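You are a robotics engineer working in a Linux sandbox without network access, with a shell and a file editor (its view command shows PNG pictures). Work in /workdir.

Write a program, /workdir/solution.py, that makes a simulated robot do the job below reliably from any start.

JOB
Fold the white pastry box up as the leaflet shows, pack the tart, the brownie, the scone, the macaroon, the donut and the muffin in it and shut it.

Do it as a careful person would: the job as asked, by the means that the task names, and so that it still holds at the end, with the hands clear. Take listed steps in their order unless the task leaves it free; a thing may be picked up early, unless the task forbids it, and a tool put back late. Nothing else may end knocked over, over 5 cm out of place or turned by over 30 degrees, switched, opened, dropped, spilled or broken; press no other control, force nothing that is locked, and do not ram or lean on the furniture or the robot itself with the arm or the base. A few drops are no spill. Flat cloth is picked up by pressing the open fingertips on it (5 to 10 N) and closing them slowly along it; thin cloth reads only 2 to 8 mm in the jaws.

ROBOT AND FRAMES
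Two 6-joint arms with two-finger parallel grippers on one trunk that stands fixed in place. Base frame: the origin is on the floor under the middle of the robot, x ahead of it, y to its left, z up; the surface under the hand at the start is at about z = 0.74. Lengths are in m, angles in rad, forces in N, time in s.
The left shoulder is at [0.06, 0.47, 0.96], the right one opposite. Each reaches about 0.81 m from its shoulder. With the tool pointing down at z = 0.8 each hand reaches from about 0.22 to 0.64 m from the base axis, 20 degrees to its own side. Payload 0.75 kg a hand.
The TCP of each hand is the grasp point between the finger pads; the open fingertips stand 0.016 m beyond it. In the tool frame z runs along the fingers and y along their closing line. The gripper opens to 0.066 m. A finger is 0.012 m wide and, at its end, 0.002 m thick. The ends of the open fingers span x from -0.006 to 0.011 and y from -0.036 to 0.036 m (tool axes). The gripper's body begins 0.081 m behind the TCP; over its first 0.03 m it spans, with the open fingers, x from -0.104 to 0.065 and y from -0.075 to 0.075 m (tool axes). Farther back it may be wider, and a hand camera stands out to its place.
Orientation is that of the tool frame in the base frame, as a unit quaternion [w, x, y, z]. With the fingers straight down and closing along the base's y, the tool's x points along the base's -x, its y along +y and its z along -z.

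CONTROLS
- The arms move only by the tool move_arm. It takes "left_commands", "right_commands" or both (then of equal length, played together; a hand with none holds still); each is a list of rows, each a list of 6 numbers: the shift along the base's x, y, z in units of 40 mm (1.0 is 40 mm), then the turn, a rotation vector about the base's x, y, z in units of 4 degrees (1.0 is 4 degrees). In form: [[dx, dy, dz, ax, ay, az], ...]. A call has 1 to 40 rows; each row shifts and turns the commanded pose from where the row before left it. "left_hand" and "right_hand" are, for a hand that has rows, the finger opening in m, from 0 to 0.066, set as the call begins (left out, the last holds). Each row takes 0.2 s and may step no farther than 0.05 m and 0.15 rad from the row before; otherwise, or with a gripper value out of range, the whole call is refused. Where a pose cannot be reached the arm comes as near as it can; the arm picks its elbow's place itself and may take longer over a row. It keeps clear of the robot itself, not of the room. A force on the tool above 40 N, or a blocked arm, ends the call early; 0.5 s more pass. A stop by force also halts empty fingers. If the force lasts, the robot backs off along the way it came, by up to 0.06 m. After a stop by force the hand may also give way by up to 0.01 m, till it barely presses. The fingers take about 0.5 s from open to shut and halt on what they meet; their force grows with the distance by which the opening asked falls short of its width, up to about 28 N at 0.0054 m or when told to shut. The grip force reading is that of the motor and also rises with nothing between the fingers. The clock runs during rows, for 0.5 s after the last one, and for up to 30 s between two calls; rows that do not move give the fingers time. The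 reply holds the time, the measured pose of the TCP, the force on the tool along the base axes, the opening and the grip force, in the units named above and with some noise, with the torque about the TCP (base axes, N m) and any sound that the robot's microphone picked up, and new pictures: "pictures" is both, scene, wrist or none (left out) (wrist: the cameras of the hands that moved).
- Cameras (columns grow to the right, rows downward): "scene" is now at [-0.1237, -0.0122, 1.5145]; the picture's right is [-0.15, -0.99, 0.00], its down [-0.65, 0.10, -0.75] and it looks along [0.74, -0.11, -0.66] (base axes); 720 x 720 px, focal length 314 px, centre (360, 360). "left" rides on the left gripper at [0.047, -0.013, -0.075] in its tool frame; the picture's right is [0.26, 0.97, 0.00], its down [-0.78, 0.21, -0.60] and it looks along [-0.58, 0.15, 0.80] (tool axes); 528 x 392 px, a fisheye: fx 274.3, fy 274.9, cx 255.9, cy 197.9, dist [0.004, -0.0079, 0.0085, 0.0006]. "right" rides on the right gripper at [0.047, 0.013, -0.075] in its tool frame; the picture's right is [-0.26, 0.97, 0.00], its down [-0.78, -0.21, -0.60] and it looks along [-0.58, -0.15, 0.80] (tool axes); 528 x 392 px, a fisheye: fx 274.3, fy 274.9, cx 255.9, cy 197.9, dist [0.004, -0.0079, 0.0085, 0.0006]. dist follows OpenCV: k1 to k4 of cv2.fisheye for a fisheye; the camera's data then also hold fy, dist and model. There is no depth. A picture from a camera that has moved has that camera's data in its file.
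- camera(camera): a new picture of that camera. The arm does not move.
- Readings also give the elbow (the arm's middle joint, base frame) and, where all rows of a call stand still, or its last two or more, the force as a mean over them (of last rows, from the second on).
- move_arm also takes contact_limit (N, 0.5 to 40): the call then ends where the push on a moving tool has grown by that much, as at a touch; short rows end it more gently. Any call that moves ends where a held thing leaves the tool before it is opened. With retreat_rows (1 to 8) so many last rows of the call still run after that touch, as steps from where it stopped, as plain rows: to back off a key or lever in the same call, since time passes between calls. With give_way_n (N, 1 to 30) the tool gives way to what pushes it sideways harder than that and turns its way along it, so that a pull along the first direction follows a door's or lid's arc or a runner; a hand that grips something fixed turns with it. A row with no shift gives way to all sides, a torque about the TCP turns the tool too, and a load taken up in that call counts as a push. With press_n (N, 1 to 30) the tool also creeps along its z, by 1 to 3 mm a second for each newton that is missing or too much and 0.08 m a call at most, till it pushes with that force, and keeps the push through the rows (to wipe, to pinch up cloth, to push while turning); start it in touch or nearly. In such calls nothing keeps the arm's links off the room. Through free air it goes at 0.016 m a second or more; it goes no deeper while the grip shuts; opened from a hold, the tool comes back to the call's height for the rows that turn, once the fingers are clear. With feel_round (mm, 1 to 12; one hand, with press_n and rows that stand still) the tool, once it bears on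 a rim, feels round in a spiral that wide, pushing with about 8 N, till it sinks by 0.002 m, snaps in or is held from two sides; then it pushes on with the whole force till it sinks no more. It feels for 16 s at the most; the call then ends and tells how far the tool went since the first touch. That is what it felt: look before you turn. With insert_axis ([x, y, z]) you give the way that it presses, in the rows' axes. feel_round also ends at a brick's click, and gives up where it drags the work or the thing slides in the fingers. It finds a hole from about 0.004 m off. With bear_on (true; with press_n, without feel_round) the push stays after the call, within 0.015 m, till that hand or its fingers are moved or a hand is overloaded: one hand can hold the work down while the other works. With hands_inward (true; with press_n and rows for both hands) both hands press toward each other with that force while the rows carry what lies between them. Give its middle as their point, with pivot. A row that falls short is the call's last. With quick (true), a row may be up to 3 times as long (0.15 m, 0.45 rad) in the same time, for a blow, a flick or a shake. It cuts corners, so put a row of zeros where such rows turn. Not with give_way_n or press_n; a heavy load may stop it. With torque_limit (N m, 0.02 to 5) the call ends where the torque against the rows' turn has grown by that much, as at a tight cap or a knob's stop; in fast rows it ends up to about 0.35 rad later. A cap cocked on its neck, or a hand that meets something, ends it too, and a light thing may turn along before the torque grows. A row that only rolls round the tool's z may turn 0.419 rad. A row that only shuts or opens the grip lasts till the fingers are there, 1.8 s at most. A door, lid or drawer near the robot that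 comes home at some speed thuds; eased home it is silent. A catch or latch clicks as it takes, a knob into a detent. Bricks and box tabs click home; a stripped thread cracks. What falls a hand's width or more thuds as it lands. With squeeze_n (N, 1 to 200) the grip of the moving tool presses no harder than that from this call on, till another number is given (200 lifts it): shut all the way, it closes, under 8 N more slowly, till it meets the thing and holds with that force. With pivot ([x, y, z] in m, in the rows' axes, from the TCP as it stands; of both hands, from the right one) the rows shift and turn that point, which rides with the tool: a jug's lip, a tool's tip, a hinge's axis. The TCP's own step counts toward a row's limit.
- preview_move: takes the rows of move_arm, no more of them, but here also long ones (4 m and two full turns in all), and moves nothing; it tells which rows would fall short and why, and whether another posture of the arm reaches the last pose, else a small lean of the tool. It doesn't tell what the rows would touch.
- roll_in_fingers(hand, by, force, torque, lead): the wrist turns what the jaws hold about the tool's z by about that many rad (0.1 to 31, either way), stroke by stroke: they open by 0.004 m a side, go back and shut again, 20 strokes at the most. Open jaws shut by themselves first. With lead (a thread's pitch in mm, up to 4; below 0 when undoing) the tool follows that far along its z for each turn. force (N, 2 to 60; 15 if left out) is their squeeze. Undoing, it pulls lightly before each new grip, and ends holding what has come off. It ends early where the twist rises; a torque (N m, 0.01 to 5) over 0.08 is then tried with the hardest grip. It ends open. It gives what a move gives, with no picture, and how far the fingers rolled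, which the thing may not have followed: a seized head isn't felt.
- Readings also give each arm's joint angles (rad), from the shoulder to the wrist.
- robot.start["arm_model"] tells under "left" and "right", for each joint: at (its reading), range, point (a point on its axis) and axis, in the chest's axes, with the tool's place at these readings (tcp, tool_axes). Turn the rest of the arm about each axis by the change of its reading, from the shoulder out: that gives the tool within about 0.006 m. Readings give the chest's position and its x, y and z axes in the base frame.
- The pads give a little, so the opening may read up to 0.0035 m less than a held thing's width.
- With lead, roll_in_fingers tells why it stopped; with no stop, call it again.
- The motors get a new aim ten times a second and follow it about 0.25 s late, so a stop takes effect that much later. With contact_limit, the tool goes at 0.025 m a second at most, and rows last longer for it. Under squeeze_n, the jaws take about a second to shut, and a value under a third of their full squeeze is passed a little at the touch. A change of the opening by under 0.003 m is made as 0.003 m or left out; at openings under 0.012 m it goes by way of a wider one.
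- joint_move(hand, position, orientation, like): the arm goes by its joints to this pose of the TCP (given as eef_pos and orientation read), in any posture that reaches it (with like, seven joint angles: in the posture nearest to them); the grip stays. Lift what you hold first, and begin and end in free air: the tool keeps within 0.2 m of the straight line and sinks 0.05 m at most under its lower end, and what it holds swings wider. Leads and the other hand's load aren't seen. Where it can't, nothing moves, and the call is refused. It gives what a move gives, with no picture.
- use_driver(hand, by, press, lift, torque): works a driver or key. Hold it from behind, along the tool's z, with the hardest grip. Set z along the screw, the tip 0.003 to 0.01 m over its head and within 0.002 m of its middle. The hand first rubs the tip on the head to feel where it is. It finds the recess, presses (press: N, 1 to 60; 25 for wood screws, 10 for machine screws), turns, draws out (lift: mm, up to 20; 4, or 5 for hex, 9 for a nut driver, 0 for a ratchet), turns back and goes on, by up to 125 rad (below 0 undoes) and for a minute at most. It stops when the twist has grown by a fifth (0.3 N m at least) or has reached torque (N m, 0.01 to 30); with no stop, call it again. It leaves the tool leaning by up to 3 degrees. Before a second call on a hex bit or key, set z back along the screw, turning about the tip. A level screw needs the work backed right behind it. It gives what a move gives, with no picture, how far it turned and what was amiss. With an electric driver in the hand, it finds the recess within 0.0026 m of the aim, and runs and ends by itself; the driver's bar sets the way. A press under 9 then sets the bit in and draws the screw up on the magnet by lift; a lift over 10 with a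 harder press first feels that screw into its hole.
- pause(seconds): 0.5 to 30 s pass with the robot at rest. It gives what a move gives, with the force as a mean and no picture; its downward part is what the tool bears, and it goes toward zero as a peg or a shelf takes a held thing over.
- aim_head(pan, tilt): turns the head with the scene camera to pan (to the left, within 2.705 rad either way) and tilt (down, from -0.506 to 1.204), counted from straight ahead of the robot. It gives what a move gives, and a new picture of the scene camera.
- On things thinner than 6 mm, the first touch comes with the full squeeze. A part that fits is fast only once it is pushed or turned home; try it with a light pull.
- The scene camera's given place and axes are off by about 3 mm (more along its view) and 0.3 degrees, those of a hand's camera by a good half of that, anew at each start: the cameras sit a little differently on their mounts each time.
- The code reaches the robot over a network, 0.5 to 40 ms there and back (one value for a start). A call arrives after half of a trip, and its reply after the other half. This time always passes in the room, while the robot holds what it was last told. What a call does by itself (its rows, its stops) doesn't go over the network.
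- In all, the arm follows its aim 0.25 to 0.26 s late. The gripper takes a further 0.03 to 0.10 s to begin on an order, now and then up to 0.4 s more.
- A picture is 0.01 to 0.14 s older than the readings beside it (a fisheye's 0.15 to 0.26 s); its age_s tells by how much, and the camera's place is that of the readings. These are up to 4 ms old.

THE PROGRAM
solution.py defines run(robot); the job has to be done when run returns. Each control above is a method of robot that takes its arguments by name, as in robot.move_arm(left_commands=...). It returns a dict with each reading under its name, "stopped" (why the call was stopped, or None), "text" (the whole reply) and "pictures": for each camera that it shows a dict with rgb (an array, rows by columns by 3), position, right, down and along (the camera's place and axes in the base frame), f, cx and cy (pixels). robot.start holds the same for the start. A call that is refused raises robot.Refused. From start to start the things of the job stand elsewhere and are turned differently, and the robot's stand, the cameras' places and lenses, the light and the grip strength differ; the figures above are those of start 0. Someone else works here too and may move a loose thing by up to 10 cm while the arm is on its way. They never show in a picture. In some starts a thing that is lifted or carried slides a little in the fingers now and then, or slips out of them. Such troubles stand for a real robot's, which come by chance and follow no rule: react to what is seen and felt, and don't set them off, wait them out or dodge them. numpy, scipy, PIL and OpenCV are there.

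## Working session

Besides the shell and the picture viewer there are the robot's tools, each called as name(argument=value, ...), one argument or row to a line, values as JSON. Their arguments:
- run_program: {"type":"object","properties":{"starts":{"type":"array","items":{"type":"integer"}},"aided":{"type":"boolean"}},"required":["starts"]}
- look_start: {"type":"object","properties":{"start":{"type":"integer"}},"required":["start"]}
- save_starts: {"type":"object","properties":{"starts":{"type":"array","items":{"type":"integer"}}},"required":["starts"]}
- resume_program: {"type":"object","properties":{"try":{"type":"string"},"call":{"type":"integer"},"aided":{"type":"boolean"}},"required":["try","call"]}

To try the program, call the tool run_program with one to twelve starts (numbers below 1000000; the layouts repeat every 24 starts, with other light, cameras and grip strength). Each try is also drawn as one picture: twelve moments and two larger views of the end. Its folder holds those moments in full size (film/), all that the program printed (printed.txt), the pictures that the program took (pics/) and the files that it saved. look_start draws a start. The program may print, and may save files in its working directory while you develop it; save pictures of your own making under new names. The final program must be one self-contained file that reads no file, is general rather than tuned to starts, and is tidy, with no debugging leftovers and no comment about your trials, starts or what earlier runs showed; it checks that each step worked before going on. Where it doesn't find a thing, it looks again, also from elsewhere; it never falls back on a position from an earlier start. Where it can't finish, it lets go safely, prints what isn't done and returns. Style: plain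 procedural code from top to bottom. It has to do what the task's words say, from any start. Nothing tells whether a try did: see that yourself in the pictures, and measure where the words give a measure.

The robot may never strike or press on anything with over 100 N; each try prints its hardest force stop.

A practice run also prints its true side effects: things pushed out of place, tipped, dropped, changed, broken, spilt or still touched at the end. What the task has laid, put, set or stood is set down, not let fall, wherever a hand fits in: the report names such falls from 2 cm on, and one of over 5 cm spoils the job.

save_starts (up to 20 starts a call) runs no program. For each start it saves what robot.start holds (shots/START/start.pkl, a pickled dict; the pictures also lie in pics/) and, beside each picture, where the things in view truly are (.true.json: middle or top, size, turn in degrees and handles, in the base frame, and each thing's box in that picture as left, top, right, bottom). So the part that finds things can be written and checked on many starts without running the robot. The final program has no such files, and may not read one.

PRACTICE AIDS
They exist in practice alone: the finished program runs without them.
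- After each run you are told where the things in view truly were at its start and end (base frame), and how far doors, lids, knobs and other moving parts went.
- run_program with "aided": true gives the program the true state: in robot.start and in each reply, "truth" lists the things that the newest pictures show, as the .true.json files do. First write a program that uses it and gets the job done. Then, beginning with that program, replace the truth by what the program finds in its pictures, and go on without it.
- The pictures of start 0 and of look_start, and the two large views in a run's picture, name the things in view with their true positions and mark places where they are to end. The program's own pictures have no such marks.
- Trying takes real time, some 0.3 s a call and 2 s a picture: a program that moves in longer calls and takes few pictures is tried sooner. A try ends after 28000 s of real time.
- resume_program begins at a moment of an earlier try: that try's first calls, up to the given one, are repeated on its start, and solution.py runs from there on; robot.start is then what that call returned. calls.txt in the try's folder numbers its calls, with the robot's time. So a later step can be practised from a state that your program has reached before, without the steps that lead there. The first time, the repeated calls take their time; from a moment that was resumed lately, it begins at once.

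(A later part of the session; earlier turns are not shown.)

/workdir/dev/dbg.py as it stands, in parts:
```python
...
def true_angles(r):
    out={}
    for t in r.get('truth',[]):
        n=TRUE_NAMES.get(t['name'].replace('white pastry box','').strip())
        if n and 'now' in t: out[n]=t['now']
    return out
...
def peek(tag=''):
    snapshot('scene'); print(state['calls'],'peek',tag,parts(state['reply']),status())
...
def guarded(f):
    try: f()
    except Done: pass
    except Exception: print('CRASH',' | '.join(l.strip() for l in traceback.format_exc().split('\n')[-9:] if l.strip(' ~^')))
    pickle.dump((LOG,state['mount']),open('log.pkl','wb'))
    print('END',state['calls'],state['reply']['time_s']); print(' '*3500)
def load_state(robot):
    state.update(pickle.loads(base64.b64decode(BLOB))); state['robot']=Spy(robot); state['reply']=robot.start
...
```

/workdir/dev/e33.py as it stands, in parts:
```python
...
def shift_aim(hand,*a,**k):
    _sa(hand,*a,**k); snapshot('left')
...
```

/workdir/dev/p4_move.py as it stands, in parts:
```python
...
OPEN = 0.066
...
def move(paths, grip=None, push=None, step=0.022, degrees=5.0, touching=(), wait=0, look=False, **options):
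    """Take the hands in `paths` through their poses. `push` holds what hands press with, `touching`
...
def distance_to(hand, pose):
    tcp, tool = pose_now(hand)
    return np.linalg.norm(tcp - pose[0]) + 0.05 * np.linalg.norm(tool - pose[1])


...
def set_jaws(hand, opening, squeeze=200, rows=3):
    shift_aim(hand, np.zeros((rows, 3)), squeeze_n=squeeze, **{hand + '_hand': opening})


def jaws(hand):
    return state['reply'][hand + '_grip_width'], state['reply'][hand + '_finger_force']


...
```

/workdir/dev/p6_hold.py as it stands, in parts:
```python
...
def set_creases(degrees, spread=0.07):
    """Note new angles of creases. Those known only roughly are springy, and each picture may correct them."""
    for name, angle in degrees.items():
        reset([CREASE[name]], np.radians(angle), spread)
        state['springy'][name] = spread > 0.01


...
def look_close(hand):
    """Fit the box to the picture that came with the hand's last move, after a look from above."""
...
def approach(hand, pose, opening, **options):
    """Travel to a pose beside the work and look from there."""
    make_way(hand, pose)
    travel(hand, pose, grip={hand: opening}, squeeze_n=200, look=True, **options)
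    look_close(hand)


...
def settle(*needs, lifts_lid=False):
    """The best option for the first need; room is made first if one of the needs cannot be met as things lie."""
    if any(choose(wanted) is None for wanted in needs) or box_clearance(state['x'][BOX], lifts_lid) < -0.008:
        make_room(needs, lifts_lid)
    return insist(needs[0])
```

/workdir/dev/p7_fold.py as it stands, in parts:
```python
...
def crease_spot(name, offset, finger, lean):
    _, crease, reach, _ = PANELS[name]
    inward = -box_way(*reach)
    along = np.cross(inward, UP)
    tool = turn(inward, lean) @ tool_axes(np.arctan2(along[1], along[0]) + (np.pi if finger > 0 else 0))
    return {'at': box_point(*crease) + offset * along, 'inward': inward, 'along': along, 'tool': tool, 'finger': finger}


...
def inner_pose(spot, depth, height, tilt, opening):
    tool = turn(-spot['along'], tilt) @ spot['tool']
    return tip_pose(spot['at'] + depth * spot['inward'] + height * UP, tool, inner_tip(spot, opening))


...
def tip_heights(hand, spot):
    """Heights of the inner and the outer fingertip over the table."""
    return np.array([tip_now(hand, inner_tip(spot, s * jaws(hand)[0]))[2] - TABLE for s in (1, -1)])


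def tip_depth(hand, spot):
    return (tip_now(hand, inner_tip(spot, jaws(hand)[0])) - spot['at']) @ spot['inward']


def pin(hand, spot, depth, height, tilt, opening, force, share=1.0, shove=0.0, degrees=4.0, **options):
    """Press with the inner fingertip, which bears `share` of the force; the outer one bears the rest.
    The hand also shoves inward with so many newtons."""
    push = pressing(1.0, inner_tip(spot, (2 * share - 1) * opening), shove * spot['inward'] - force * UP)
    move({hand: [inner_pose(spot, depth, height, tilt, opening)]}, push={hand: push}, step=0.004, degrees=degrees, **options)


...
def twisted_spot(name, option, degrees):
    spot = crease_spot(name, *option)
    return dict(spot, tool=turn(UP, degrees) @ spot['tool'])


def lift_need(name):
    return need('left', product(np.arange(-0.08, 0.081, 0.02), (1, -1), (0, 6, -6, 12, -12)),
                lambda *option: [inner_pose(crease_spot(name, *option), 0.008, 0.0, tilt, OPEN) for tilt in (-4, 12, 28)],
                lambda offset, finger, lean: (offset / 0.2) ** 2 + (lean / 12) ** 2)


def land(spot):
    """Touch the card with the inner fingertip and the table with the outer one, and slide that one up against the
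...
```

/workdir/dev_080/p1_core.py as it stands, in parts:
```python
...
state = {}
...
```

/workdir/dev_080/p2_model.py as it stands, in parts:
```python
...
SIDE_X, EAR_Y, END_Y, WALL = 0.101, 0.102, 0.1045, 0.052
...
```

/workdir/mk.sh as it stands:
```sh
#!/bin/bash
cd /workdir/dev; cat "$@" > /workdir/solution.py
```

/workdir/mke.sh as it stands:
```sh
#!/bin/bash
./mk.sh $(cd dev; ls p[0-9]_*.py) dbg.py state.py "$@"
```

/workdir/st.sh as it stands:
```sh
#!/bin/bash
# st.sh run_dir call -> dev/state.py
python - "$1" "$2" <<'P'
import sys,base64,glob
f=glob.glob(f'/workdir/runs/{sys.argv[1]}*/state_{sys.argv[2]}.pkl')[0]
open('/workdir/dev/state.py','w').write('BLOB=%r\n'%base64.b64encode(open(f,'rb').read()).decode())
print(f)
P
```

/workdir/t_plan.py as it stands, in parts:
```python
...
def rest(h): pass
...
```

resume_program(
  try="091_start7",
  call=36,
  aided=true,
)

```text
start 7: the program ran to its end; ended at 276 s after 145 calls; force stops 0; side effects: none; picture: runs/093_start7/film.png
truly, at the start (base frame, m): white pastry box middle [0.426, 0.095, 0.741], turned -5.0 degrees; tart middle [0.454, -0.398, 0.751], turned -61.0 degrees; white pastry box inside top [0.426, 0.097, 0.742], turned -5.0 degrees; brownie middle [0.325, -0.221, 0.751], turned 100.0 degrees; scone middle [0.457, -0.19, 0.753], turned -80.0 degrees; macaroon middle [0.295, -0.107, 0.755], turned -159.0 degrees; donut middle [0.595, -0.226, 0.75], turned 79.0 degrees; muffin middle [0.516, -0.289, 0.755], turned -63.0 degrees; white pastry box left side middle [0.3, 0.107, 0.741], turned to 0.0 degrees (shut 90.0, open 0.0); white pastry box left front ear middle [0.288, -0.024, 0.741], turned to 0.0 degrees (shut 90.0, open 0.0); white pastry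 box front wall middle [0.415, -0.035, 0.741], turned to -0.0 degrees (shut 90.0, open 0.0); white pastry box wall top middle [0.412, -0.063, 0.741], turned to -0.0 degrees (shut 90.0, open 0.0); white pastry box inner wall middle [0.409, -0.091, 0.741], turned to -0.0 degrees (shut 90.0, open 0.0); white pastry box left back ear middle [0.312, 0.236, 0.741], turned to 0.0 degrees (shut 90.0, open 0.0); white pastry box back wall middle [0.438, 0.226, 0.741], turned to -0.0 degrees (shut 90.0, open 0.0); white pastry box right side middle [0.553, 0.084, 0.741], turned to -0.0 degrees (shut 90.0, open 0.0)
truly, at the end (base frame, m): white pastry box middle [0.481, 0.114, 0.741], turned 2.0 degrees; tart middle [0.454, -0.398, 0.751], turned -61.0 degrees; white pastry box inside top [0.481, 0.115, 0.742], turned 2.0 degrees; brownie middle [0.325, -0.221, 0.751], turned 100.0 degrees; scone middle [0.457, -0.19, 0.753], turned -80.0 degrees; macaroon middle [0.286, -0.171, 0.754], turned -166.0 degrees; donut middle [0.595, -0.226, 0.75], turned 79.0 degrees; muffin middle [0.516, -0.289, 0.755], turned -63.0 degrees; white pastry box left side middle [0.354, 0.109, 0.741], turned to 0.1 degrees (shut 90.0, open 0.0); white pastry box left back ear middle [0.349, 0.239, 0.741], turned to 0.1 degrees (shut 90.0, open 0.0); white pastry box left front ear middle [0.36, -0.022, 0.741], turned to 0.0 degrees (shut 90.0, open 0.0); white pastry box back wall middle [0.476, 0.245, 0.741], turned to -0.0 degrees (shut 90.0, open 0.0); white pastry box front wall middle [0.486, -0.017, 0.741], turned to 0.0 degrees (shut 90.0, open 0.0); white pastry box wall top middle [0.487, -0.045, 0.741], turned to -0.0 degrees (shut 90.0, open 0.0); white pastry box inner wall middle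 [0.489, -0.073, 0.741], turned to -0.0 degrees (shut 90.0, open 0.0); white pastry box left lid wing middle [0.352, 0.371, 0.741], turned to 0.0 degrees (shut 90.0, open 0.0)
truly, parts that move: white pastry box left side turns from 90 (shut) to 0 (open) degrees: 0 at the start, 0 to 10.6 on the way, 0.1 at the end; white pastry box left front ear turns from 90 (shut) to 0 (open) degrees: 0 at the start, 0 to 0 on the way, 0 at the end; white pastry box front wall turns from 90 (shut) to 0 (open) degrees: -0 at the start, -0 to 0.1 on the way, 0 at the end; white pastry box wall top turns from 90 (shut) to 0 (open) degrees: -0 at the start, -0 to -0 on the way, -0 at the end; white pastry box inner wall turns from 90 (shut) to 0 (open) degrees: -0 at the start, -0 to -0 on the way, -0 at the end; white pastry box left back ear turns from 90 (shut) to 0 (open) degrees: 0 at the start, 0 to 0.1 on the way, 0.1 at the end; white pastry box back wall turns from 90 (shut) to 0 (open) degrees: -0 at the start, -0 to -0 on the way, -0 at the end; white pastry box right side turns from 90 (shut) to 0 (open) degrees: -0 at the start, -0 to -0 on the way, 0 at the end
```

```bash
cd /workdir && grep -h "TRIAL\|peek\|CRASH" runs/093*/printed.txt
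```

```text
TRIAL sq4.5 preNone sh0.60 shove0 F22 L0 r4 touch 0.9/-0.8 D18 z0.9/-0.9 w63.6/6.4: 3.1(63.6/5.7) 7.0(63.6/5.4) 9.6(63.2/5.1)
TRIAL sq8.0 preNone sh0.60 shove0 F22 L0 r4 touch 1.1/-0.8 D24 z0.9/-0.6 w64.0/7.1: 3.6(64.0/6.0) 7.5(64.0/6.2) 10.2(64.0/5.6)
TRIAL sq12.0 preNone sh0.60 shove0 F22 L0 r4 touch 1.0/-0.7 D24 z0.8/-0.6 w64.4/9.6: 3.7(64.4/10.1) 7.3(64.4/9.1) 10.4(64.0/9.7)
TRIAL sq8.0 preNone sh0.60 shove3 F22 L0 r4 touch 1.3/-0.6 D23 z0.9/-0.8 w63.6/9.2: 3.5(63.6/8.3) 6.9(63.6/8.7) 10.0(63.2/7.6)
TRIAL sq4.5 preNone sh0.85 shove0 F22 L0 r4 touch 1.3/-0.9 D23 z0.7/-1.1 w64.4/3.7: 3.9(64.4/3.9) 7.5(64.4/3.6) 9.1(52.3/1.6)
TRIAL sq8.0 preNone sh0.85 shove0 F22 L0 r4 touch 1.3/-0.6 D18 z0.9/-0.7 w64.4/5.7: 2.9(64.4/5.1) 6.5(64.4/5.5) 10.2(64.0/9.5)
TRIAL sq8.0 preNone sh0.40 shove0 F22 L0 r4 touch 1.0/-0.9 D21 z1.2/-0.7 w63.6/5.0: 3.9(63.2/9.6) 6.9(63.2/8.6) 10.1(63.2/8.7)
TRIAL sq8.0 preNone sh0.60 shove0 F22 L5 r4 touch 1.1/-0.6 D15 z1.1/-0.2 w57.7/7.7: LOST(49/1.7)
TRIAL sq8.0 preNone sh0.60 shove0 F22 L-5 r4 touch 0.9/-0.7 D17 z0.9/-0.6 w54.6/5.3: 2.9(54.6/4.4) 6.4(54.2/9.0) LOST(49/0.2)
TRIAL sq8.0 preNone sh0.60 shove0 F22 L0 r1 touch 0.7/-0.7 D21 z1.1/-0.5 w63.2/7.8: 3.2(62.8/7.6) 7.0(62.8/6.5) LOST(49/1.9)
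181 peek   box(473,128,-0.4) err(-7.9,13.6,-2.6)
```

```bash
cd /workdir && cat > dev/e36.py <<'EOF'
def flick(name,squeeze=6,force=22,rate=8,top=27,first=0.5,share=0.6):
    option=settle(lift_need(name))
    pose=inner_pose(crease_spot(name,*option),0.008,0.018,0,OPEN)
    if distance_to('left',pose)>0.035: approach('left',pose,OPEN)
    spot=crease_spot(name,*option)
    touch=land(spot)
    tilt, depth = -np.degrees((touch[0] - touch[1]) / OPEN) - 0.2, tip_depth('left', spot)
    for _ in range(3):
        pin('left', spot, depth, touch[0], tilt, OPEN, force, share=share, degrees=1, wait=1)
        error = np.diff(tip_heights('left', spot) - touch)[0]
        if -0.0006 < error < 0.0003: break
        tilt -= np.degrees(error / OPEN)
    shift_aim('left', np.outer([1, 1, 0, 0, 0], 0.001 * spot['inward']), squeeze_n=squeeze, left_hand=WALL - 0.004)
    out='%s %s sq%.1f F%d r%d touch %.1f/%.1f D%.0f z%.1f/%.1f w%.1f/%.1f:'%(name,option,squeeze,force,rate,*(touch*1000),depth*1000,*(tip_heights('left', spot)*1000),jaws('left')[0]*1000,jaws('left')[1])
    depth=tip_depth('left', spot)
    for tilt,r in ((first,4),(top,rate)):
        pin('left', spot, depth + 0.001, touch[0], tilt, jaws('left')[0], force, degrees=r)
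        out+=' %.1f(%.1f/%.1f D%.0f)'%(np.degrees(np.arcsin((tip_heights('left', spot)[1] - touch[1]) / WALL)),jaws('left')[0]*1000,jaws('left')[1],tip_depth('left',spot)*1000)
        if jaws('left')[1]<1.5 or jaws('left')[0]<0.05: out+=' LOST'; break
    move({'left': [inner_pose(spot, depth, 0.008, tilt, jaws('left')[0])]}, touching=('left',), step=0.004, wait=1)
    move({'left': [inner_pose(spot, 0.008, 0.018, 0, OPEN)]}, grip={'left': OPEN}, squeeze_n=200, look=True)
    a=true_angles(state['reply']).get(name,-9); set_creases({name:max(a,0)},0.05); look_close('left')
    print('TRIAL',out,'SET',a); return a
def flicks(robot,names,variants):
    def go():
        load_state(robot); rest('right')
        for name in names:
            for v in variants:
                if flick(name,**v)>0.9: break
    guarded(go)
EOF
cat > dev/e35.py <<'EOF'
def run(robot):
    flicks(robot,('side-','side+'),[dict(),dict(squeeze=9),dict(squeeze=4),dict(squeeze=12,force=32)])
EOF
./mke.sh e36.py e35.py
```

```text
(no output)
```

resume_program(
  try="091_start7",
  call=36,
  aided=true,
)

```text
start 7: the program ran to its end; ended at 176 s after 65 calls; force stops 0; side effects: none; picture: runs/094_start7/film.png
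truly, at the start (base frame, m): white pastry box middle [0.426, 0.095, 0.741], turned -5.0 degrees; tart middle [0.454, -0.398, 0.751], turned -61.0 degrees; white pastry box inside top [0.426, 0.097, 0.742], turned -5.0 degrees; brownie middle [0.325, -0.221, 0.751], turned 100.0 degrees; scone middle [0.457, -0.19, 0.753], turned -80.0 degrees; macaroon middle [0.295, -0.107, 0.755], turned -159.0 degrees; donut middle [0.595, -0.226, 0.75], turned 79.0 degrees; muffin middle [0.516, -0.289, 0.755], turned -63.0 degrees; white pastry box left side middle [0.3, 0.107, 0.741], turned to 0.0 degrees (shut 90.0, open 0.0); white pastry box left front ear middle [0.288, -0.024, 0.741], turned to 0.0 degrees (shut 90.0, open 0.0); white pastry box front wall middle [0.415, -0.035, 0.741], turned to -0.0 degrees (shut 90.0, open 0.0); white pastry box wall top middle [0.412, -0.063, 0.741], turned to -0.0 degrees (shut 90.0, open 0.0); white pastry box inner wall middle [0.409, -0.091, 0.741], turned to -0.0 degrees (shut 90.0, open 0.0); white pastry box left back ear middle [0.312, 0.236, 0.741], turned to 0.0 degrees (shut 90.0, open 0.0); white pastry box back wall middle [0.438, 0.226, 0.741], turned to -0.0 degrees (shut 90.0, open 0.0); white pastry box right side middle [0.553, 0.084, 0.741], turned to -0.0 degrees (shut 90.0, open 0.0)
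truly, at the end (base frame, m): white pastry box middle [0.339, 0.142, 0.741], turned -8.0 degrees; tart middle [0.454, -0.398, 0.751], turned -61.0 degrees; white pastry box inside top [0.339, 0.143, 0.742], turned -8.0 degrees; brownie middle [0.325, -0.221, 0.751], turned 100.0 degrees; scone middle [0.457, -0.19, 0.753], turned -80.0 degrees; macaroon middle [0.286, -0.171, 0.754], turned -166.0 degrees; donut middle [0.595, -0.226, 0.75], turned 79.0 degrees; muffin middle [0.516, -0.289, 0.755], turned -63.0 degrees; white pastry box right side middle [0.465, 0.125, 0.742], turned to 2.4 degrees (shut 90.0, open 0.0); white pastry box right back ear middle [0.481, 0.254, 0.742], turned to 0.1 degrees (shut 90.0, open 0.0); white pastry box right front ear middle [0.447, -0.005, 0.742], turned to 0.1 degrees (shut 90.0, open 0.0); white pastry box back wall middle [0.356, 0.271, 0.741], turned to 0.0 degrees (shut 90.0, open 0.0); white pastry box front wall middle [0.321, 0.012, 0.741], turned to 0.0 degrees (shut 90.0, open 0.0); white pastry box wall top middle [0.318, -0.016, 0.741], turned to -0.0 degrees (shut 90.0, open 0.0); white pastry box inner wall middle [0.314, -0.044, 0.741], turned to -0.0 degrees (shut 90.0, open 0.0); white pastry box right lid wing middle [0.49, 0.386, 0.741], turned to 0.0 degrees (shut 90.0, open 0.0)
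truly, parts that move: white pastry box left side turns from 90 (shut) to 0 (open) degrees: 0 at the start, 0 to 3 on the way, 2.6 at the end; white pastry box left front ear turns from 90 (shut) to 0 (open) degrees: 0 at the start, 0 to 0 on the way, -0 at the end; white pastry box front wall turns from 90 (shut) to 0 (open) degrees: -0 at the start, -0 to 0.1 on the way, 0 at the end; white pastry box wall top turns from 90 (shut) to 0 (open) degrees: -0 at the start, -0 to -0 on the way, -0 at the end; white pastry box inner wall turns from 90 (shut) to 0 (open) degrees: -0 at the start, -0 to -0 on the way, -0 at the end; white pastry box left back ear turns from 90 (shut) to 0 (open) degrees: 0 at the start, 0 to 0 on the way, 0 at the end; white pastry box back wall turns from 90 (shut) to 0 (open) degrees: -0 at the start, -0 to -0 on the way, 0 at the end; white pastry box right side turns from 90 (shut) to 0 (open) degrees: -0 at the start, -0 to 2.6 on the way, 2.4 at the end
```

```bash
cd /workdir && grep -h "TRIAL\|peek\|CRASH" runs/094*/printed.txt
```

```text
TRIAL side- (np.float64(1.3877787807814457e-17), -1, 0) sq6.0 F22 r8 touch 1.1/-0.8 D18 z1.1/-0.4 w61.2/7.1: 2.9(61.2/7.3 D16) 28.4(49.5/0.0 D12) LOST SET 0.1
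TRIAL side- (np.float64(1.3877787807814457e-17), -1, 0) sq9.0 F22 r8 touch 1.2/-0.9 D23 z0.9/-0.9 w62.4/8.7: 2.8(62.4/7.6 D21) 28.0(48.4/0.1 D17) LOST SET 2.3
TRIAL side+ (np.float64(0.020000000000000018), 1, 0) sq6.0 F22 r8 touch 1.1/-0.9 D16 z1.0/-0.8 w60.1/6.0: 2.6(60.1/6.6 D14) 26.7(46.8/0.1 D14) LOST SET 2.4
```

```bash
cd /workdir && cat > dev/e34.py <<'EOF'
def trial(name,finger,squeeze=6,share=0.6,force=22,lean=0,twist=0,hold=22,rows=3,after=None,offset=0.0):
    spot=twisted_spot(name,(offset,finger,lean),twist)
    move({'left':[inner_pose(spot,0.008,0.018,0,OPEN)]},look=True); a=true_angles(state['reply']).get(name,-9); set_creases({name:0},0.01); look_close('left')
    spot=twisted_spot(name,(offset,finger,lean),twist)
    touch=land(spot)
    tilt, depth = -np.degrees((touch[0] - touch[1]) / OPEN) - 0.2-(0.6-share)*force*0.07, tip_depth('left', spot)
    for _ in range(3):
        pin('left', spot, depth, touch[0], tilt, OPEN, force, share=share, degrees=1, wait=1)
        error = np.diff(tip_heights('left', spot) - touch)[0]
        if -0.0012 < error < 0.0003: break
        tilt -= np.degrees(error / OPEN)
    shift_aim('left', np.outer([1, 1]+[0]*rows, 0.001 * spot['inward']), squeeze_n=squeeze, left_hand=WALL - 0.004)
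    out='a%.1f sq%.1f/%s sh%.2f F%d L%d Y%d rows%d touch %.1f/%.1f z%.1f/%.1f w%.1f/%.1f Fz%.0f:'%(a,squeeze,after,share,force,lean,twist,rows,*(touch*1000),*(tip_heights('left', spot)*1000),jaws('left')[0]*1000,jaws('left')[1],state['reply']['left_ft_force'][2])
    depth=tip_depth('left', spot)
    pin('left', spot, depth + 0.001, touch[0], 0.3, jaws('left')[0], hold, **({'squeeze_n':after,'left_hand':WALL-0.004} if after else {}))
    pin('left', spot, depth + 0.001, touch[0], 5, jaws('left')[0], hold, degrees=8)
    t=state['reply']['time_s']; out+=' %.1f'%np.degrees(np.arcsin((tip_heights('left', spot)[1] - touch[1]) / WALL)); F=[]
    for k in range(12):
        if jaws('left')[1]<1.5 or jaws('left')[0]<0.052: break
        F.append(jaws('left')[1]); _sa('left',np.zeros((2,3)))
    print('TRIAL',out,'held %.1fs f%.1f'%(state['reply']['time_s']-t,np.mean(F or [0])))
    set_jaws('left',OPEN)
    move({'left': [inner_pose(spot, 0.008, 0.018, 0, OPEN)]},touching=('left',))
_sa=shift_aim
def scan(robot,name,finger,variants):
    def go():
        load_state(robot); rest('right')
        approach('left',inner_pose(crease_spot(name,0.0,finger,0),0.008,0.018,0,OPEN),OPEN)
        for v in variants: trial(name,finger,**v)
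        peek()
    guarded(go)
EOF
cat > dev/e35.py <<'EOF'
def run(robot):
    scan(robot,'side-',-1,[dict(),dict(force=34,share=0.35),dict(squeeze=10),dict(squeeze=3),dict(squeeze=14,force=34,share=0.5,hold=32),dict(lean=-2.5),dict(lean=2.5),dict(twist=3),dict(twist=-3),dict(force=34,share=0.35,squeeze=10,rows=10),dict()])
EOF
./mke.sh e34.py e35.py
```

```text
(no output)
```

resume_program(
  try="091_start7",
  call=36,
  aided=true,
)

```text
start 7: the program ran to its end; ended at 208 s after 119 calls; force stops 1, the hardest at 50 N; side effects: none; picture: runs/095_start7/film.png
truly, at the start (base frame, m): white pastry box middle [0.426, 0.095, 0.741], turned -5.0 degrees; tart middle [0.454, -0.398, 0.751], turned -61.0 degrees; white pastry box inside top [0.426, 0.097, 0.742], turned -5.0 degrees; brownie middle [0.325, -0.221, 0.751], turned 100.0 degrees; scone middle [0.457, -0.19, 0.753], turned -80.0 degrees; macaroon middle [0.295, -0.107, 0.755], turned -159.0 degrees; donut middle [0.595, -0.226, 0.75], turned 79.0 degrees; muffin middle [0.516, -0.289, 0.755], turned -63.0 degrees; white pastry box left side middle [0.3, 0.107, 0.741], turned to 0.0 degrees (shut 90.0, open 0.0); white pastry box left front ear middle [0.288, -0.024, 0.741], turned to 0.0 degrees (shut 90.0, open 0.0); white pastry box front wall middle [0.415, -0.035, 0.741], turned to -0.0 degrees (shut 90.0, open 0.0); white pastry box wall top middle [0.412, -0.063, 0.741], turned to -0.0 degrees (shut 90.0, open 0.0); white pastry box inner wall middle [0.409, -0.091, 0.741], turned to -0.0 degrees (shut 90.0, open 0.0); white pastry box left back ear middle [0.312, 0.236, 0.741], turned to 0.0 degrees (shut 90.0, open 0.0); white pastry box back wall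 middle [0.438, 0.226, 0.741], turned to -0.0 degrees (shut 90.0, open 0.0); white pastry box right side middle [0.553, 0.084, 0.741], turned to -0.0 degrees (shut 90.0, open 0.0)
truly, at the end (base frame, m): white pastry box middle [0.465, 0.109, 0.741], turned -3.0 degrees; tart middle [0.454, -0.398, 0.751], turned -61.0 degrees; white pastry box inside top [0.465, 0.11, 0.742], turned -3.0 degrees; brownie middle [0.325, -0.221, 0.751], turned 100.0 degrees; scone middle [0.457, -0.19, 0.753], turned -80.0 degrees; macaroon middle [0.286, -0.171, 0.754], turned -166.0 degrees; donut middle [0.595, -0.226, 0.75], turned 79.0 degrees; muffin middle [0.516, -0.289, 0.755], turned -63.0 degrees; white pastry box left side middle [0.338, 0.114, 0.741], turned to 0.0 degrees (shut 90.0, open 0.0); white pastry box left front ear middle [0.333, -0.017, 0.741], turned to 0.0 degrees (shut 90.0, open 0.0); white pastry box left back ear middle [0.344, 0.244, 0.741], turned to 0.0 degrees (shut 90.0, open 0.0); white pastry box front wall middle [0.459, -0.022, 0.741], turned to 0.0 degrees (shut 90.0, open 0.0); white pastry box back wall middle [0.471, 0.239, 0.741], turned to 0.0 degrees (shut 90.0, open 0.0); white pastry box wall top middle [0.458, -0.05, 0.741], turned to -0.0 degrees (shut 90.0, open 0.0); white pastry box inner wall middle [0.457, -0.078, 0.741], turned to -0.0 degrees (shut 90.0, open 0.0); white pastry box right side middle [0.592, 0.103, 0.741], turned to 0.0 degrees (shut 90.0, open 0.0)
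truly, parts that move: white pastry box left side turns from 90 (shut) to 0 (open) degrees: 0 at the start, 0 to 8.9 on the way, 0 at the end; white pastry box left front ear turns from 90 (shut) to 0 (open) degrees: 0 at the start, 0 to 0 on the way, 0 at the end; white pastry box front wall turns from 90 (shut) to 0 (open) degrees: -0 at the start, -0 to -0 on the way, 0 at the end; white pastry box wall top turns from 90 (shut) to 0 (open) degrees: -0 at the start, -0 to -0 on the way, -0 at the end; white pastry box inner wall turns from 90 (shut) to 0 (open) degrees: -0 at the start, -0 to -0 on the way, -0 at the end; white pastry box left back ear turns from 90 (shut) to 0 (open) degrees: 0 at the start, 0 to 0 on the way, 0 at the end; white pastry box back wall turns from 90 (shut) to 0 (open) degrees: -0 at the start, -0 to -0 on the way, 0 at the end; white pastry box right side turns from 90 (shut) to 0 (open) degrees: -0 at the start, -0 to -0 on the way, 0 at the end
```

```bash
cd /workdir && grep -h "TRIAL\|peek\|CRASH\|!!" runs/095*/printed.txt
```

```text
TRIAL a0.0 sq6.0/None sh0.60 F22 L0 Y0 rows3 touch 1.1/-0.9 z0.9/-0.9 w60.5/7.1 Fz21: 7.8 held 11.1s f6.3
TRIAL a0.2 sq6.0/None sh0.35 F34 L0 Y0 rows3 touch 1.2/-0.7 z0.6/-1.2 w57.3/6.0 Fz38: 7.2 held 11.1s f5.3
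TRIAL a0.1 sq10.0/None sh0.60 F22 L0 Y0 rows3 touch 1.0/-0.7 z0.9/-0.8 w60.8/8.7 Fz18: 7.8 held 11.0s f8.0
TRIAL a0.1 sq3.0/None sh0.60 F22 L0 Y0 rows3 touch 1.2/-1.0 z0.9/-0.9 w60.5/3.3 Fz21: 7.6 held 0.0s f0.0
TRIAL a0.7 sq14.0/None sh0.50 F34 L0 Y0 rows3 touch 1.0/-0.9 z0.6/-1.2 w61.6/11.9 Fz33: 7.7 held 11.1s f12.4
  !! 155 ['stopped in row 1 (left hand): the force on the tool passed its limit at 50 N (the readings are from after the stop); the commanded']
CRASH shift_aim(hand, np.zeros((rows, 3)), squeeze_n=squeeze, **{hand + '_hand': opening}) | File "solution.py", line 906, in shift_aim | take_stop([hand]) | File "solution.py", line 892, in take_stop | raise Mishap(state['reply']['stopped']) | <run_path>.Mishap: stopped in row 1 (left hand): the force on the tool passed its limit at 50 N (the readings are from after the stop); the commanded pose is now the measured one
```

```bash
cd /workdir && python - <<'EOF'
s=open('dev/e36.py').read()
s=s.replace("for tilt,r in ((first,4),(top,rate)):","for tilt,r in [(first,4)]+[(t,rate) for t in top]:").replace('top=27','top=(27,),shove=0').replace("force, degrees=r)","force, degrees=r, shove=shove)")
open('dev/e36.py','w').write(s)
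EOF
cat > dev/e35.py <<'EOF'
def run(robot):
    flicks(robot,('side-','side+'),[dict(squeeze=13,force=28,top=(8,12,16,21,27),rate=4),dict(squeeze=13,force=28,rate=4,shove=4),dict(squeeze=18,force=30,rate=4)])
EOF
./st.sh 091_start1 37; ./mke.sh e36.py e35.py
```

```text
/workdir/runs/091_start1/state_37.pkl
```

resume_program(
  try="091_start1",
  call=37,
  aided=true,
)

```text
start 1: the program ran to its end; ended at 168 s after 59 calls; force stops 0; side effects: none; picture: runs/096_start1/film.png
truly, at the start (base frame, m): white pastry box middle [0.389, 0.153, 0.741], turned -1.0 degrees; tart middle [0.364, -0.335, 0.751], turned 4.0 degrees; white pastry box inside top [0.389, 0.155, 0.742], turned -1.0 degrees; brownie middle [0.437, -0.236, 0.751], turned -175.0 degrees; scone middle [0.372, -0.115, 0.753], turned 76.0 degrees; macaroon middle [0.519, -0.281, 0.754], turned -94.0 degrees; donut middle [0.53, -0.145, 0.75], turned 88.0 degrees; muffin middle [0.644, -0.179, 0.755], turned -60.0 degrees; white pastry box front wall middle [0.386, 0.023, 0.741], turned to -0.0 degrees (shut 90.0, open 0.0); white pastry box wall top middle [0.386, -0.006, 0.741], turned to -0.0 degrees (shut 90.0, open 0.0); white pastry box inner wall middle [0.385, -0.034, 0.741], turned to -0.0 degrees (shut 90.0, open 0.0); white pastry box left front ear middle [0.26, 0.024, 0.741], turned to -0.0 degrees (shut 90.0, open 0.0); white pastry box left side middle [0.262, 0.156, 0.741], turned to 0.0 degrees (shut 90.0, open 0.0); white pastry box right front ear middle [0.513, 0.02, 0.741], turned to -0.0 degrees (shut 90.0, open 0.0); white pastry box right side middle [0.516, 0.151, 0.741], turned to 0.0 degrees (shut 90.0, open 0.0); white pastry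 box back wall middle [0.391, 0.284, 0.741], turned to -0.0 degrees (shut 90.0, open 0.0)
truly, at the end (base frame, m): white pastry box middle [0.372, 0.182, 0.741], turned -1.0 degrees; tart middle [0.364, -0.335, 0.751], turned 4.0 degrees; white pastry box inside top [0.372, 0.183, 0.742], turned -1.0 degrees; brownie middle [0.437, -0.236, 0.751], turned -175.0 degrees; scone middle [0.372, -0.115, 0.753], turned 76.0 degrees; macaroon middle [0.519, -0.281, 0.754], turned -94.0 degrees; donut middle [0.53, -0.145, 0.75], turned 88.0 degrees; muffin middle [0.644, -0.179, 0.755], turned -60.0 degrees; white pastry box right side middle [0.499, 0.18, 0.742], turned to 1.3 degrees (shut 90.0, open 0.0); white pastry box right front ear middle [0.497, 0.049, 0.742], turned to 0.1 degrees (shut 90.0, open 0.0); white pastry box right back ear middle [0.5, 0.31, 0.742], turned to 0.1 degrees (shut 90.0, open 0.0); white pastry box front wall middle [0.371, 0.051, 0.741], turned to 0.0 degrees (shut 90.0, open 0.0); white pastry box back wall middle [0.374, 0.312, 0.741], turned to -0.0 degrees (shut 90.0, open 0.0); white pastry box wall top middle [0.37, 0.023, 0.741], turned to -0.0 degrees (shut 90.0, open 0.0); white pastry box inner wall middle [0.37, -0.005, 0.741], turned to -0.0 degrees (shut 90.0, open 0.0); white pastry box left side middle [0.246, 0.183, 0.747], turned to 12.3 degrees (shut 90.0, open 0.0)
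truly, parts that move: white pastry box front wall turns from 90 (shut) to 0 (open) degrees: -0 at the start, -0 to 0.1 on the way, 0 at the end; white pastry box wall top turns from 90 (shut) to 0 (open) degrees: -0 at the start, -0 to -0 on the way, -0 at the end; white pastry box inner wall turns from 90 (shut) to 0 (open) degrees: -0 at the start, -0 to -0 on the way, -0 at the end; white pastry box left front ear turns from 90 (shut) to 0 (open) degrees: -0 at the start, -0 to -0 on the way, -0 at the end; white pastry box left side turns from 90 (shut) to 0 (open) degrees: 0 at the start, 0 to 33.2 on the way, 12.3 at the end; white pastry box right front ear turns from 90 (shut) to 0 (open) degrees: -0 at the start, -0 to 0.1 on the way, 0.1 at the end; white pastry box right side turns from 90 (shut) to 0 (open) degrees: 0 at the start, 0 to 17 on the way, 1.3 at the end; white pastry box back wall turns from 90 (shut) to 0 (open) degrees: -0 at the start, -0 to -0 on the way, -0 at the end
```

```bash
cd /workdir && grep -h "TRIAL\|peek\|CRASH\|!!" runs/096*/printed.txt
```

```text
TRIAL side- (np.float64(1.3877787807814457e-17), -1, 0) sq13.0 F28 r4 touch 2.5/0.7 D18 z2.4/0.5 w64.0/11.3: 3.1(64.0/10.8 D18) 12.6(63.4/11.8 D18) 17.3(63.2/10.9 D18) 17.5(47.7/0.7 D14) LOST SET 0.7
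TRIAL side- (np.float64(1.3877787807814457e-17), -1, 0) sq13.0 F28 r4 touch 2.2/0.2 D20 z2.4/0.4 w61.5/10.5: 3.4(61.5/11.6 D20) 32.8(53.8/9.5 D14) SET 12.3
TRIAL side+ (np.float64(1.3877787807814457e-17), 1, 0) sq13.0 F28 r4 touch 2.5/1.0 D16 z2.7/1.3 w65.5/11.9: 2.5(65.3/11.5 D18) 12.5(65.1/10.9 D19) 16.8(64.7/10.5 D19) 15.8(48.1/0.0 D19) LOST SET 1.3
```

```bash
cd /workdir && cat > dev/e35.py <<'EOF'
def run(robot):
    def go():
        load_state(robot); rest('right')
        flick('side-',squeeze=13,force=28,top=(10,14,18,22,27),rate=4,shove=5)
        flick('side+',squeeze=19,force=29,top=(10,14,18,22,27),rate=4,shove=6)
    guarded(go)
EOF
sed -i "s/out+=' %.1f(%.1f\/%.1f D%.0f)'%(\(.*\),tip_depth('left',spot)\*1000)/out+=' %.1f(%.1f\/%.1f D%.0f Fi%.0f Fz%.0f)'%(\1,tip_depth('left',spot)*1000,np.dot(state['reply']['left_ft_force'],spot['inward']),state['reply']['left_ft_force'][2])/" dev/e36.py; grep -c "Fi%" dev/e36.py
./st.sh 091_start16 46; ./mke.sh e36.py e35.py
```

```text
1
/workdir/runs/091_start16/state_46.pkl
```

resume_program(
  try="091_start16",
  call=46,
  aided=true,
)

```text
start 16: the program ran to its end; ended at 160 s after 44 calls; force stops 0; side effects: none; picture: runs/097_start16/film.png
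truly, at the start (base frame, m): white pastry box middle [0.429, 0.152, 0.741], turned -30.0 degrees; tart middle [0.343, -0.139, 0.751], turned -52.0 degrees; white pastry box inside top [0.429, 0.153, 0.742], turned -30.0 degrees; brownie middle [0.416, -0.041, 0.753], turned -40.0 degrees; scone middle [0.603, -0.246, 0.753], turned -92.0 degrees; macaroon middle [0.383, -0.274, 0.754], turned 81.0 degrees; donut middle [0.525, -0.055, 0.75], turned -163.0 degrees; muffin middle [0.513, -0.145, 0.755], turned 41.0 degrees; white pastry box front wall middle [0.364, 0.039, 0.741], turned to -0.0 degrees (shut 90.0, open 0.0); white pastry box wall top middle [0.35, 0.014, 0.741], turned to 0.0 degrees (shut 90.0, open 0.0); white pastry box inner wall middle [0.336, -0.01, 0.741], turned to 0.0 degrees (shut 90.0, open 0.0); white pastry box left front ear middle [0.253, 0.101, 0.741], turned to -0.0 degrees (shut 90.0, open 0.0); white pastry box right front ear middle [0.473, -0.025, 0.741], turned to -0.0 degrees (shut 90.0, open 0.0); white pastry box left side middle [0.319, 0.215, 0.741], turned to -0.0 degrees (shut 90.0, open 0.0); white pastry box right side middle [0.539, 0.089, 0.741], turned to 0.0 degrees (shut 90.0, open 0.0); white pastry box back wall middle [0.494, 0.265, 0.741], turned to -0.0 degrees (shut 90.0, open 0.0)
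truly, at the end (base frame, m): white pastry box middle [0.384, 0.212, 0.741], turned -33.0 degrees; tart middle [0.343, -0.139, 0.751], turned -52.0 degrees; white pastry box inside top [0.384, 0.213, 0.742], turned -33.0 degrees; brownie middle [0.457, -0.24, 0.751], turned -60.0 degrees; scone middle [0.603, -0.246, 0.753], turned -92.0 degrees; macaroon middle [0.383, -0.274, 0.754], turned 81.0 degrees; donut middle [0.525, -0.055, 0.75], turned -163.0 degrees; muffin middle [0.513, -0.145, 0.755], turned 41.0 degrees; white pastry box right side middle [0.49, 0.143, 0.741], turned to 0.0 degrees (shut 90.0, open 0.0); white pastry box right back ear middle [0.561, 0.253, 0.741], turned to 0.0 degrees (shut 90.0, open 0.0); white pastry box right front ear middle [0.419, 0.033, 0.741], turned to 0.1 degrees (shut 90.0, open 0.0); white pastry box back wall middle [0.455, 0.322, 0.741], turned to 0.0 degrees (shut 90.0, open 0.0); white pastry box front wall middle [0.313, 0.103, 0.741], turned to 0.5 degrees (shut 90.0, open 0.0); white pastry box wall top middle [0.297, 0.079, 0.741], turned to -0.0 degrees (shut 90.0, open 0.0); white pastry box inner wall middle [0.282, 0.056, 0.742], turned to -0.0 degrees (shut 90.0, open 0.0); leaflet middle [0.75, 0.11, 0.873], turned -103.0 degrees
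truly, parts that move: white pastry box front wall turns from 90 (shut) to 0 (open) degrees: -0 at the start, -0 to 0.5 on the way, 0.5 at the end; white pastry box wall top turns from 90 (shut) to 0 (open) degrees: 0 at the start, 0 to 0 on the way, -0 at the end; white pastry box inner wall turns from 90 (shut) to 0 (open) degrees: 0 at the start, 0 to 0 on the way, -0 at the end; white pastry box left front ear turns from 90 (shut) to 0 (open) degrees: -0 at the start, -0 to 0.1 on the way, 0.1 at the end; white pastry box right front ear turns from 90 (shut) to 0 (open) degrees: -0 at the start, -0 to 0.1 on the way, 0.1 at the end; white pastry box left side turns from 90 (shut) to 0 (open) degrees: -0 at the start, -0 to 14.4 on the way, 0.9 at the end; white pastry box right side turns from 90 (shut) to 0 (open) degrees: 0 at the start, 0 to 2.5 on the way, 0 at the end; white pastry box back wall turns from 90 (shut) to 0 (open) degrees: -0 at the start, -0 to 0.1 on the way, 0 at the end
```

```bash
cd /workdir && grep -h "TRIAL\|peek\|CRASH\|!!" runs/097*/printed.txt
```

```text
TRIAL side- (np.float64(0.020000000000000018), -1, 0) sq13.0 F28 r4 touch 1.9/0.2 D20 z2.1/0.7 w64.2/12.8: 2.6(64.2/12.6 D20 Fi-10 Fz24) 14.2(63.7/10.3 D20 Fi-10 Fz21) 14.9(48.5/1.2 D17 Fi0 Fz14) LOST SET 0.8
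TRIAL side+ (np.float64(1.3877787807814457e-17), -1, 0) sq19.0 F29 r4 touch 0.9/-0.9 D17 z1.2/-0.4 w62.1/18.6: 2.8(58.1/16.7 D18 Fi-17 Fz17) 11.0(48.6/0.1 D18 Fi-11 Fz21) LOST SET 0.0
```

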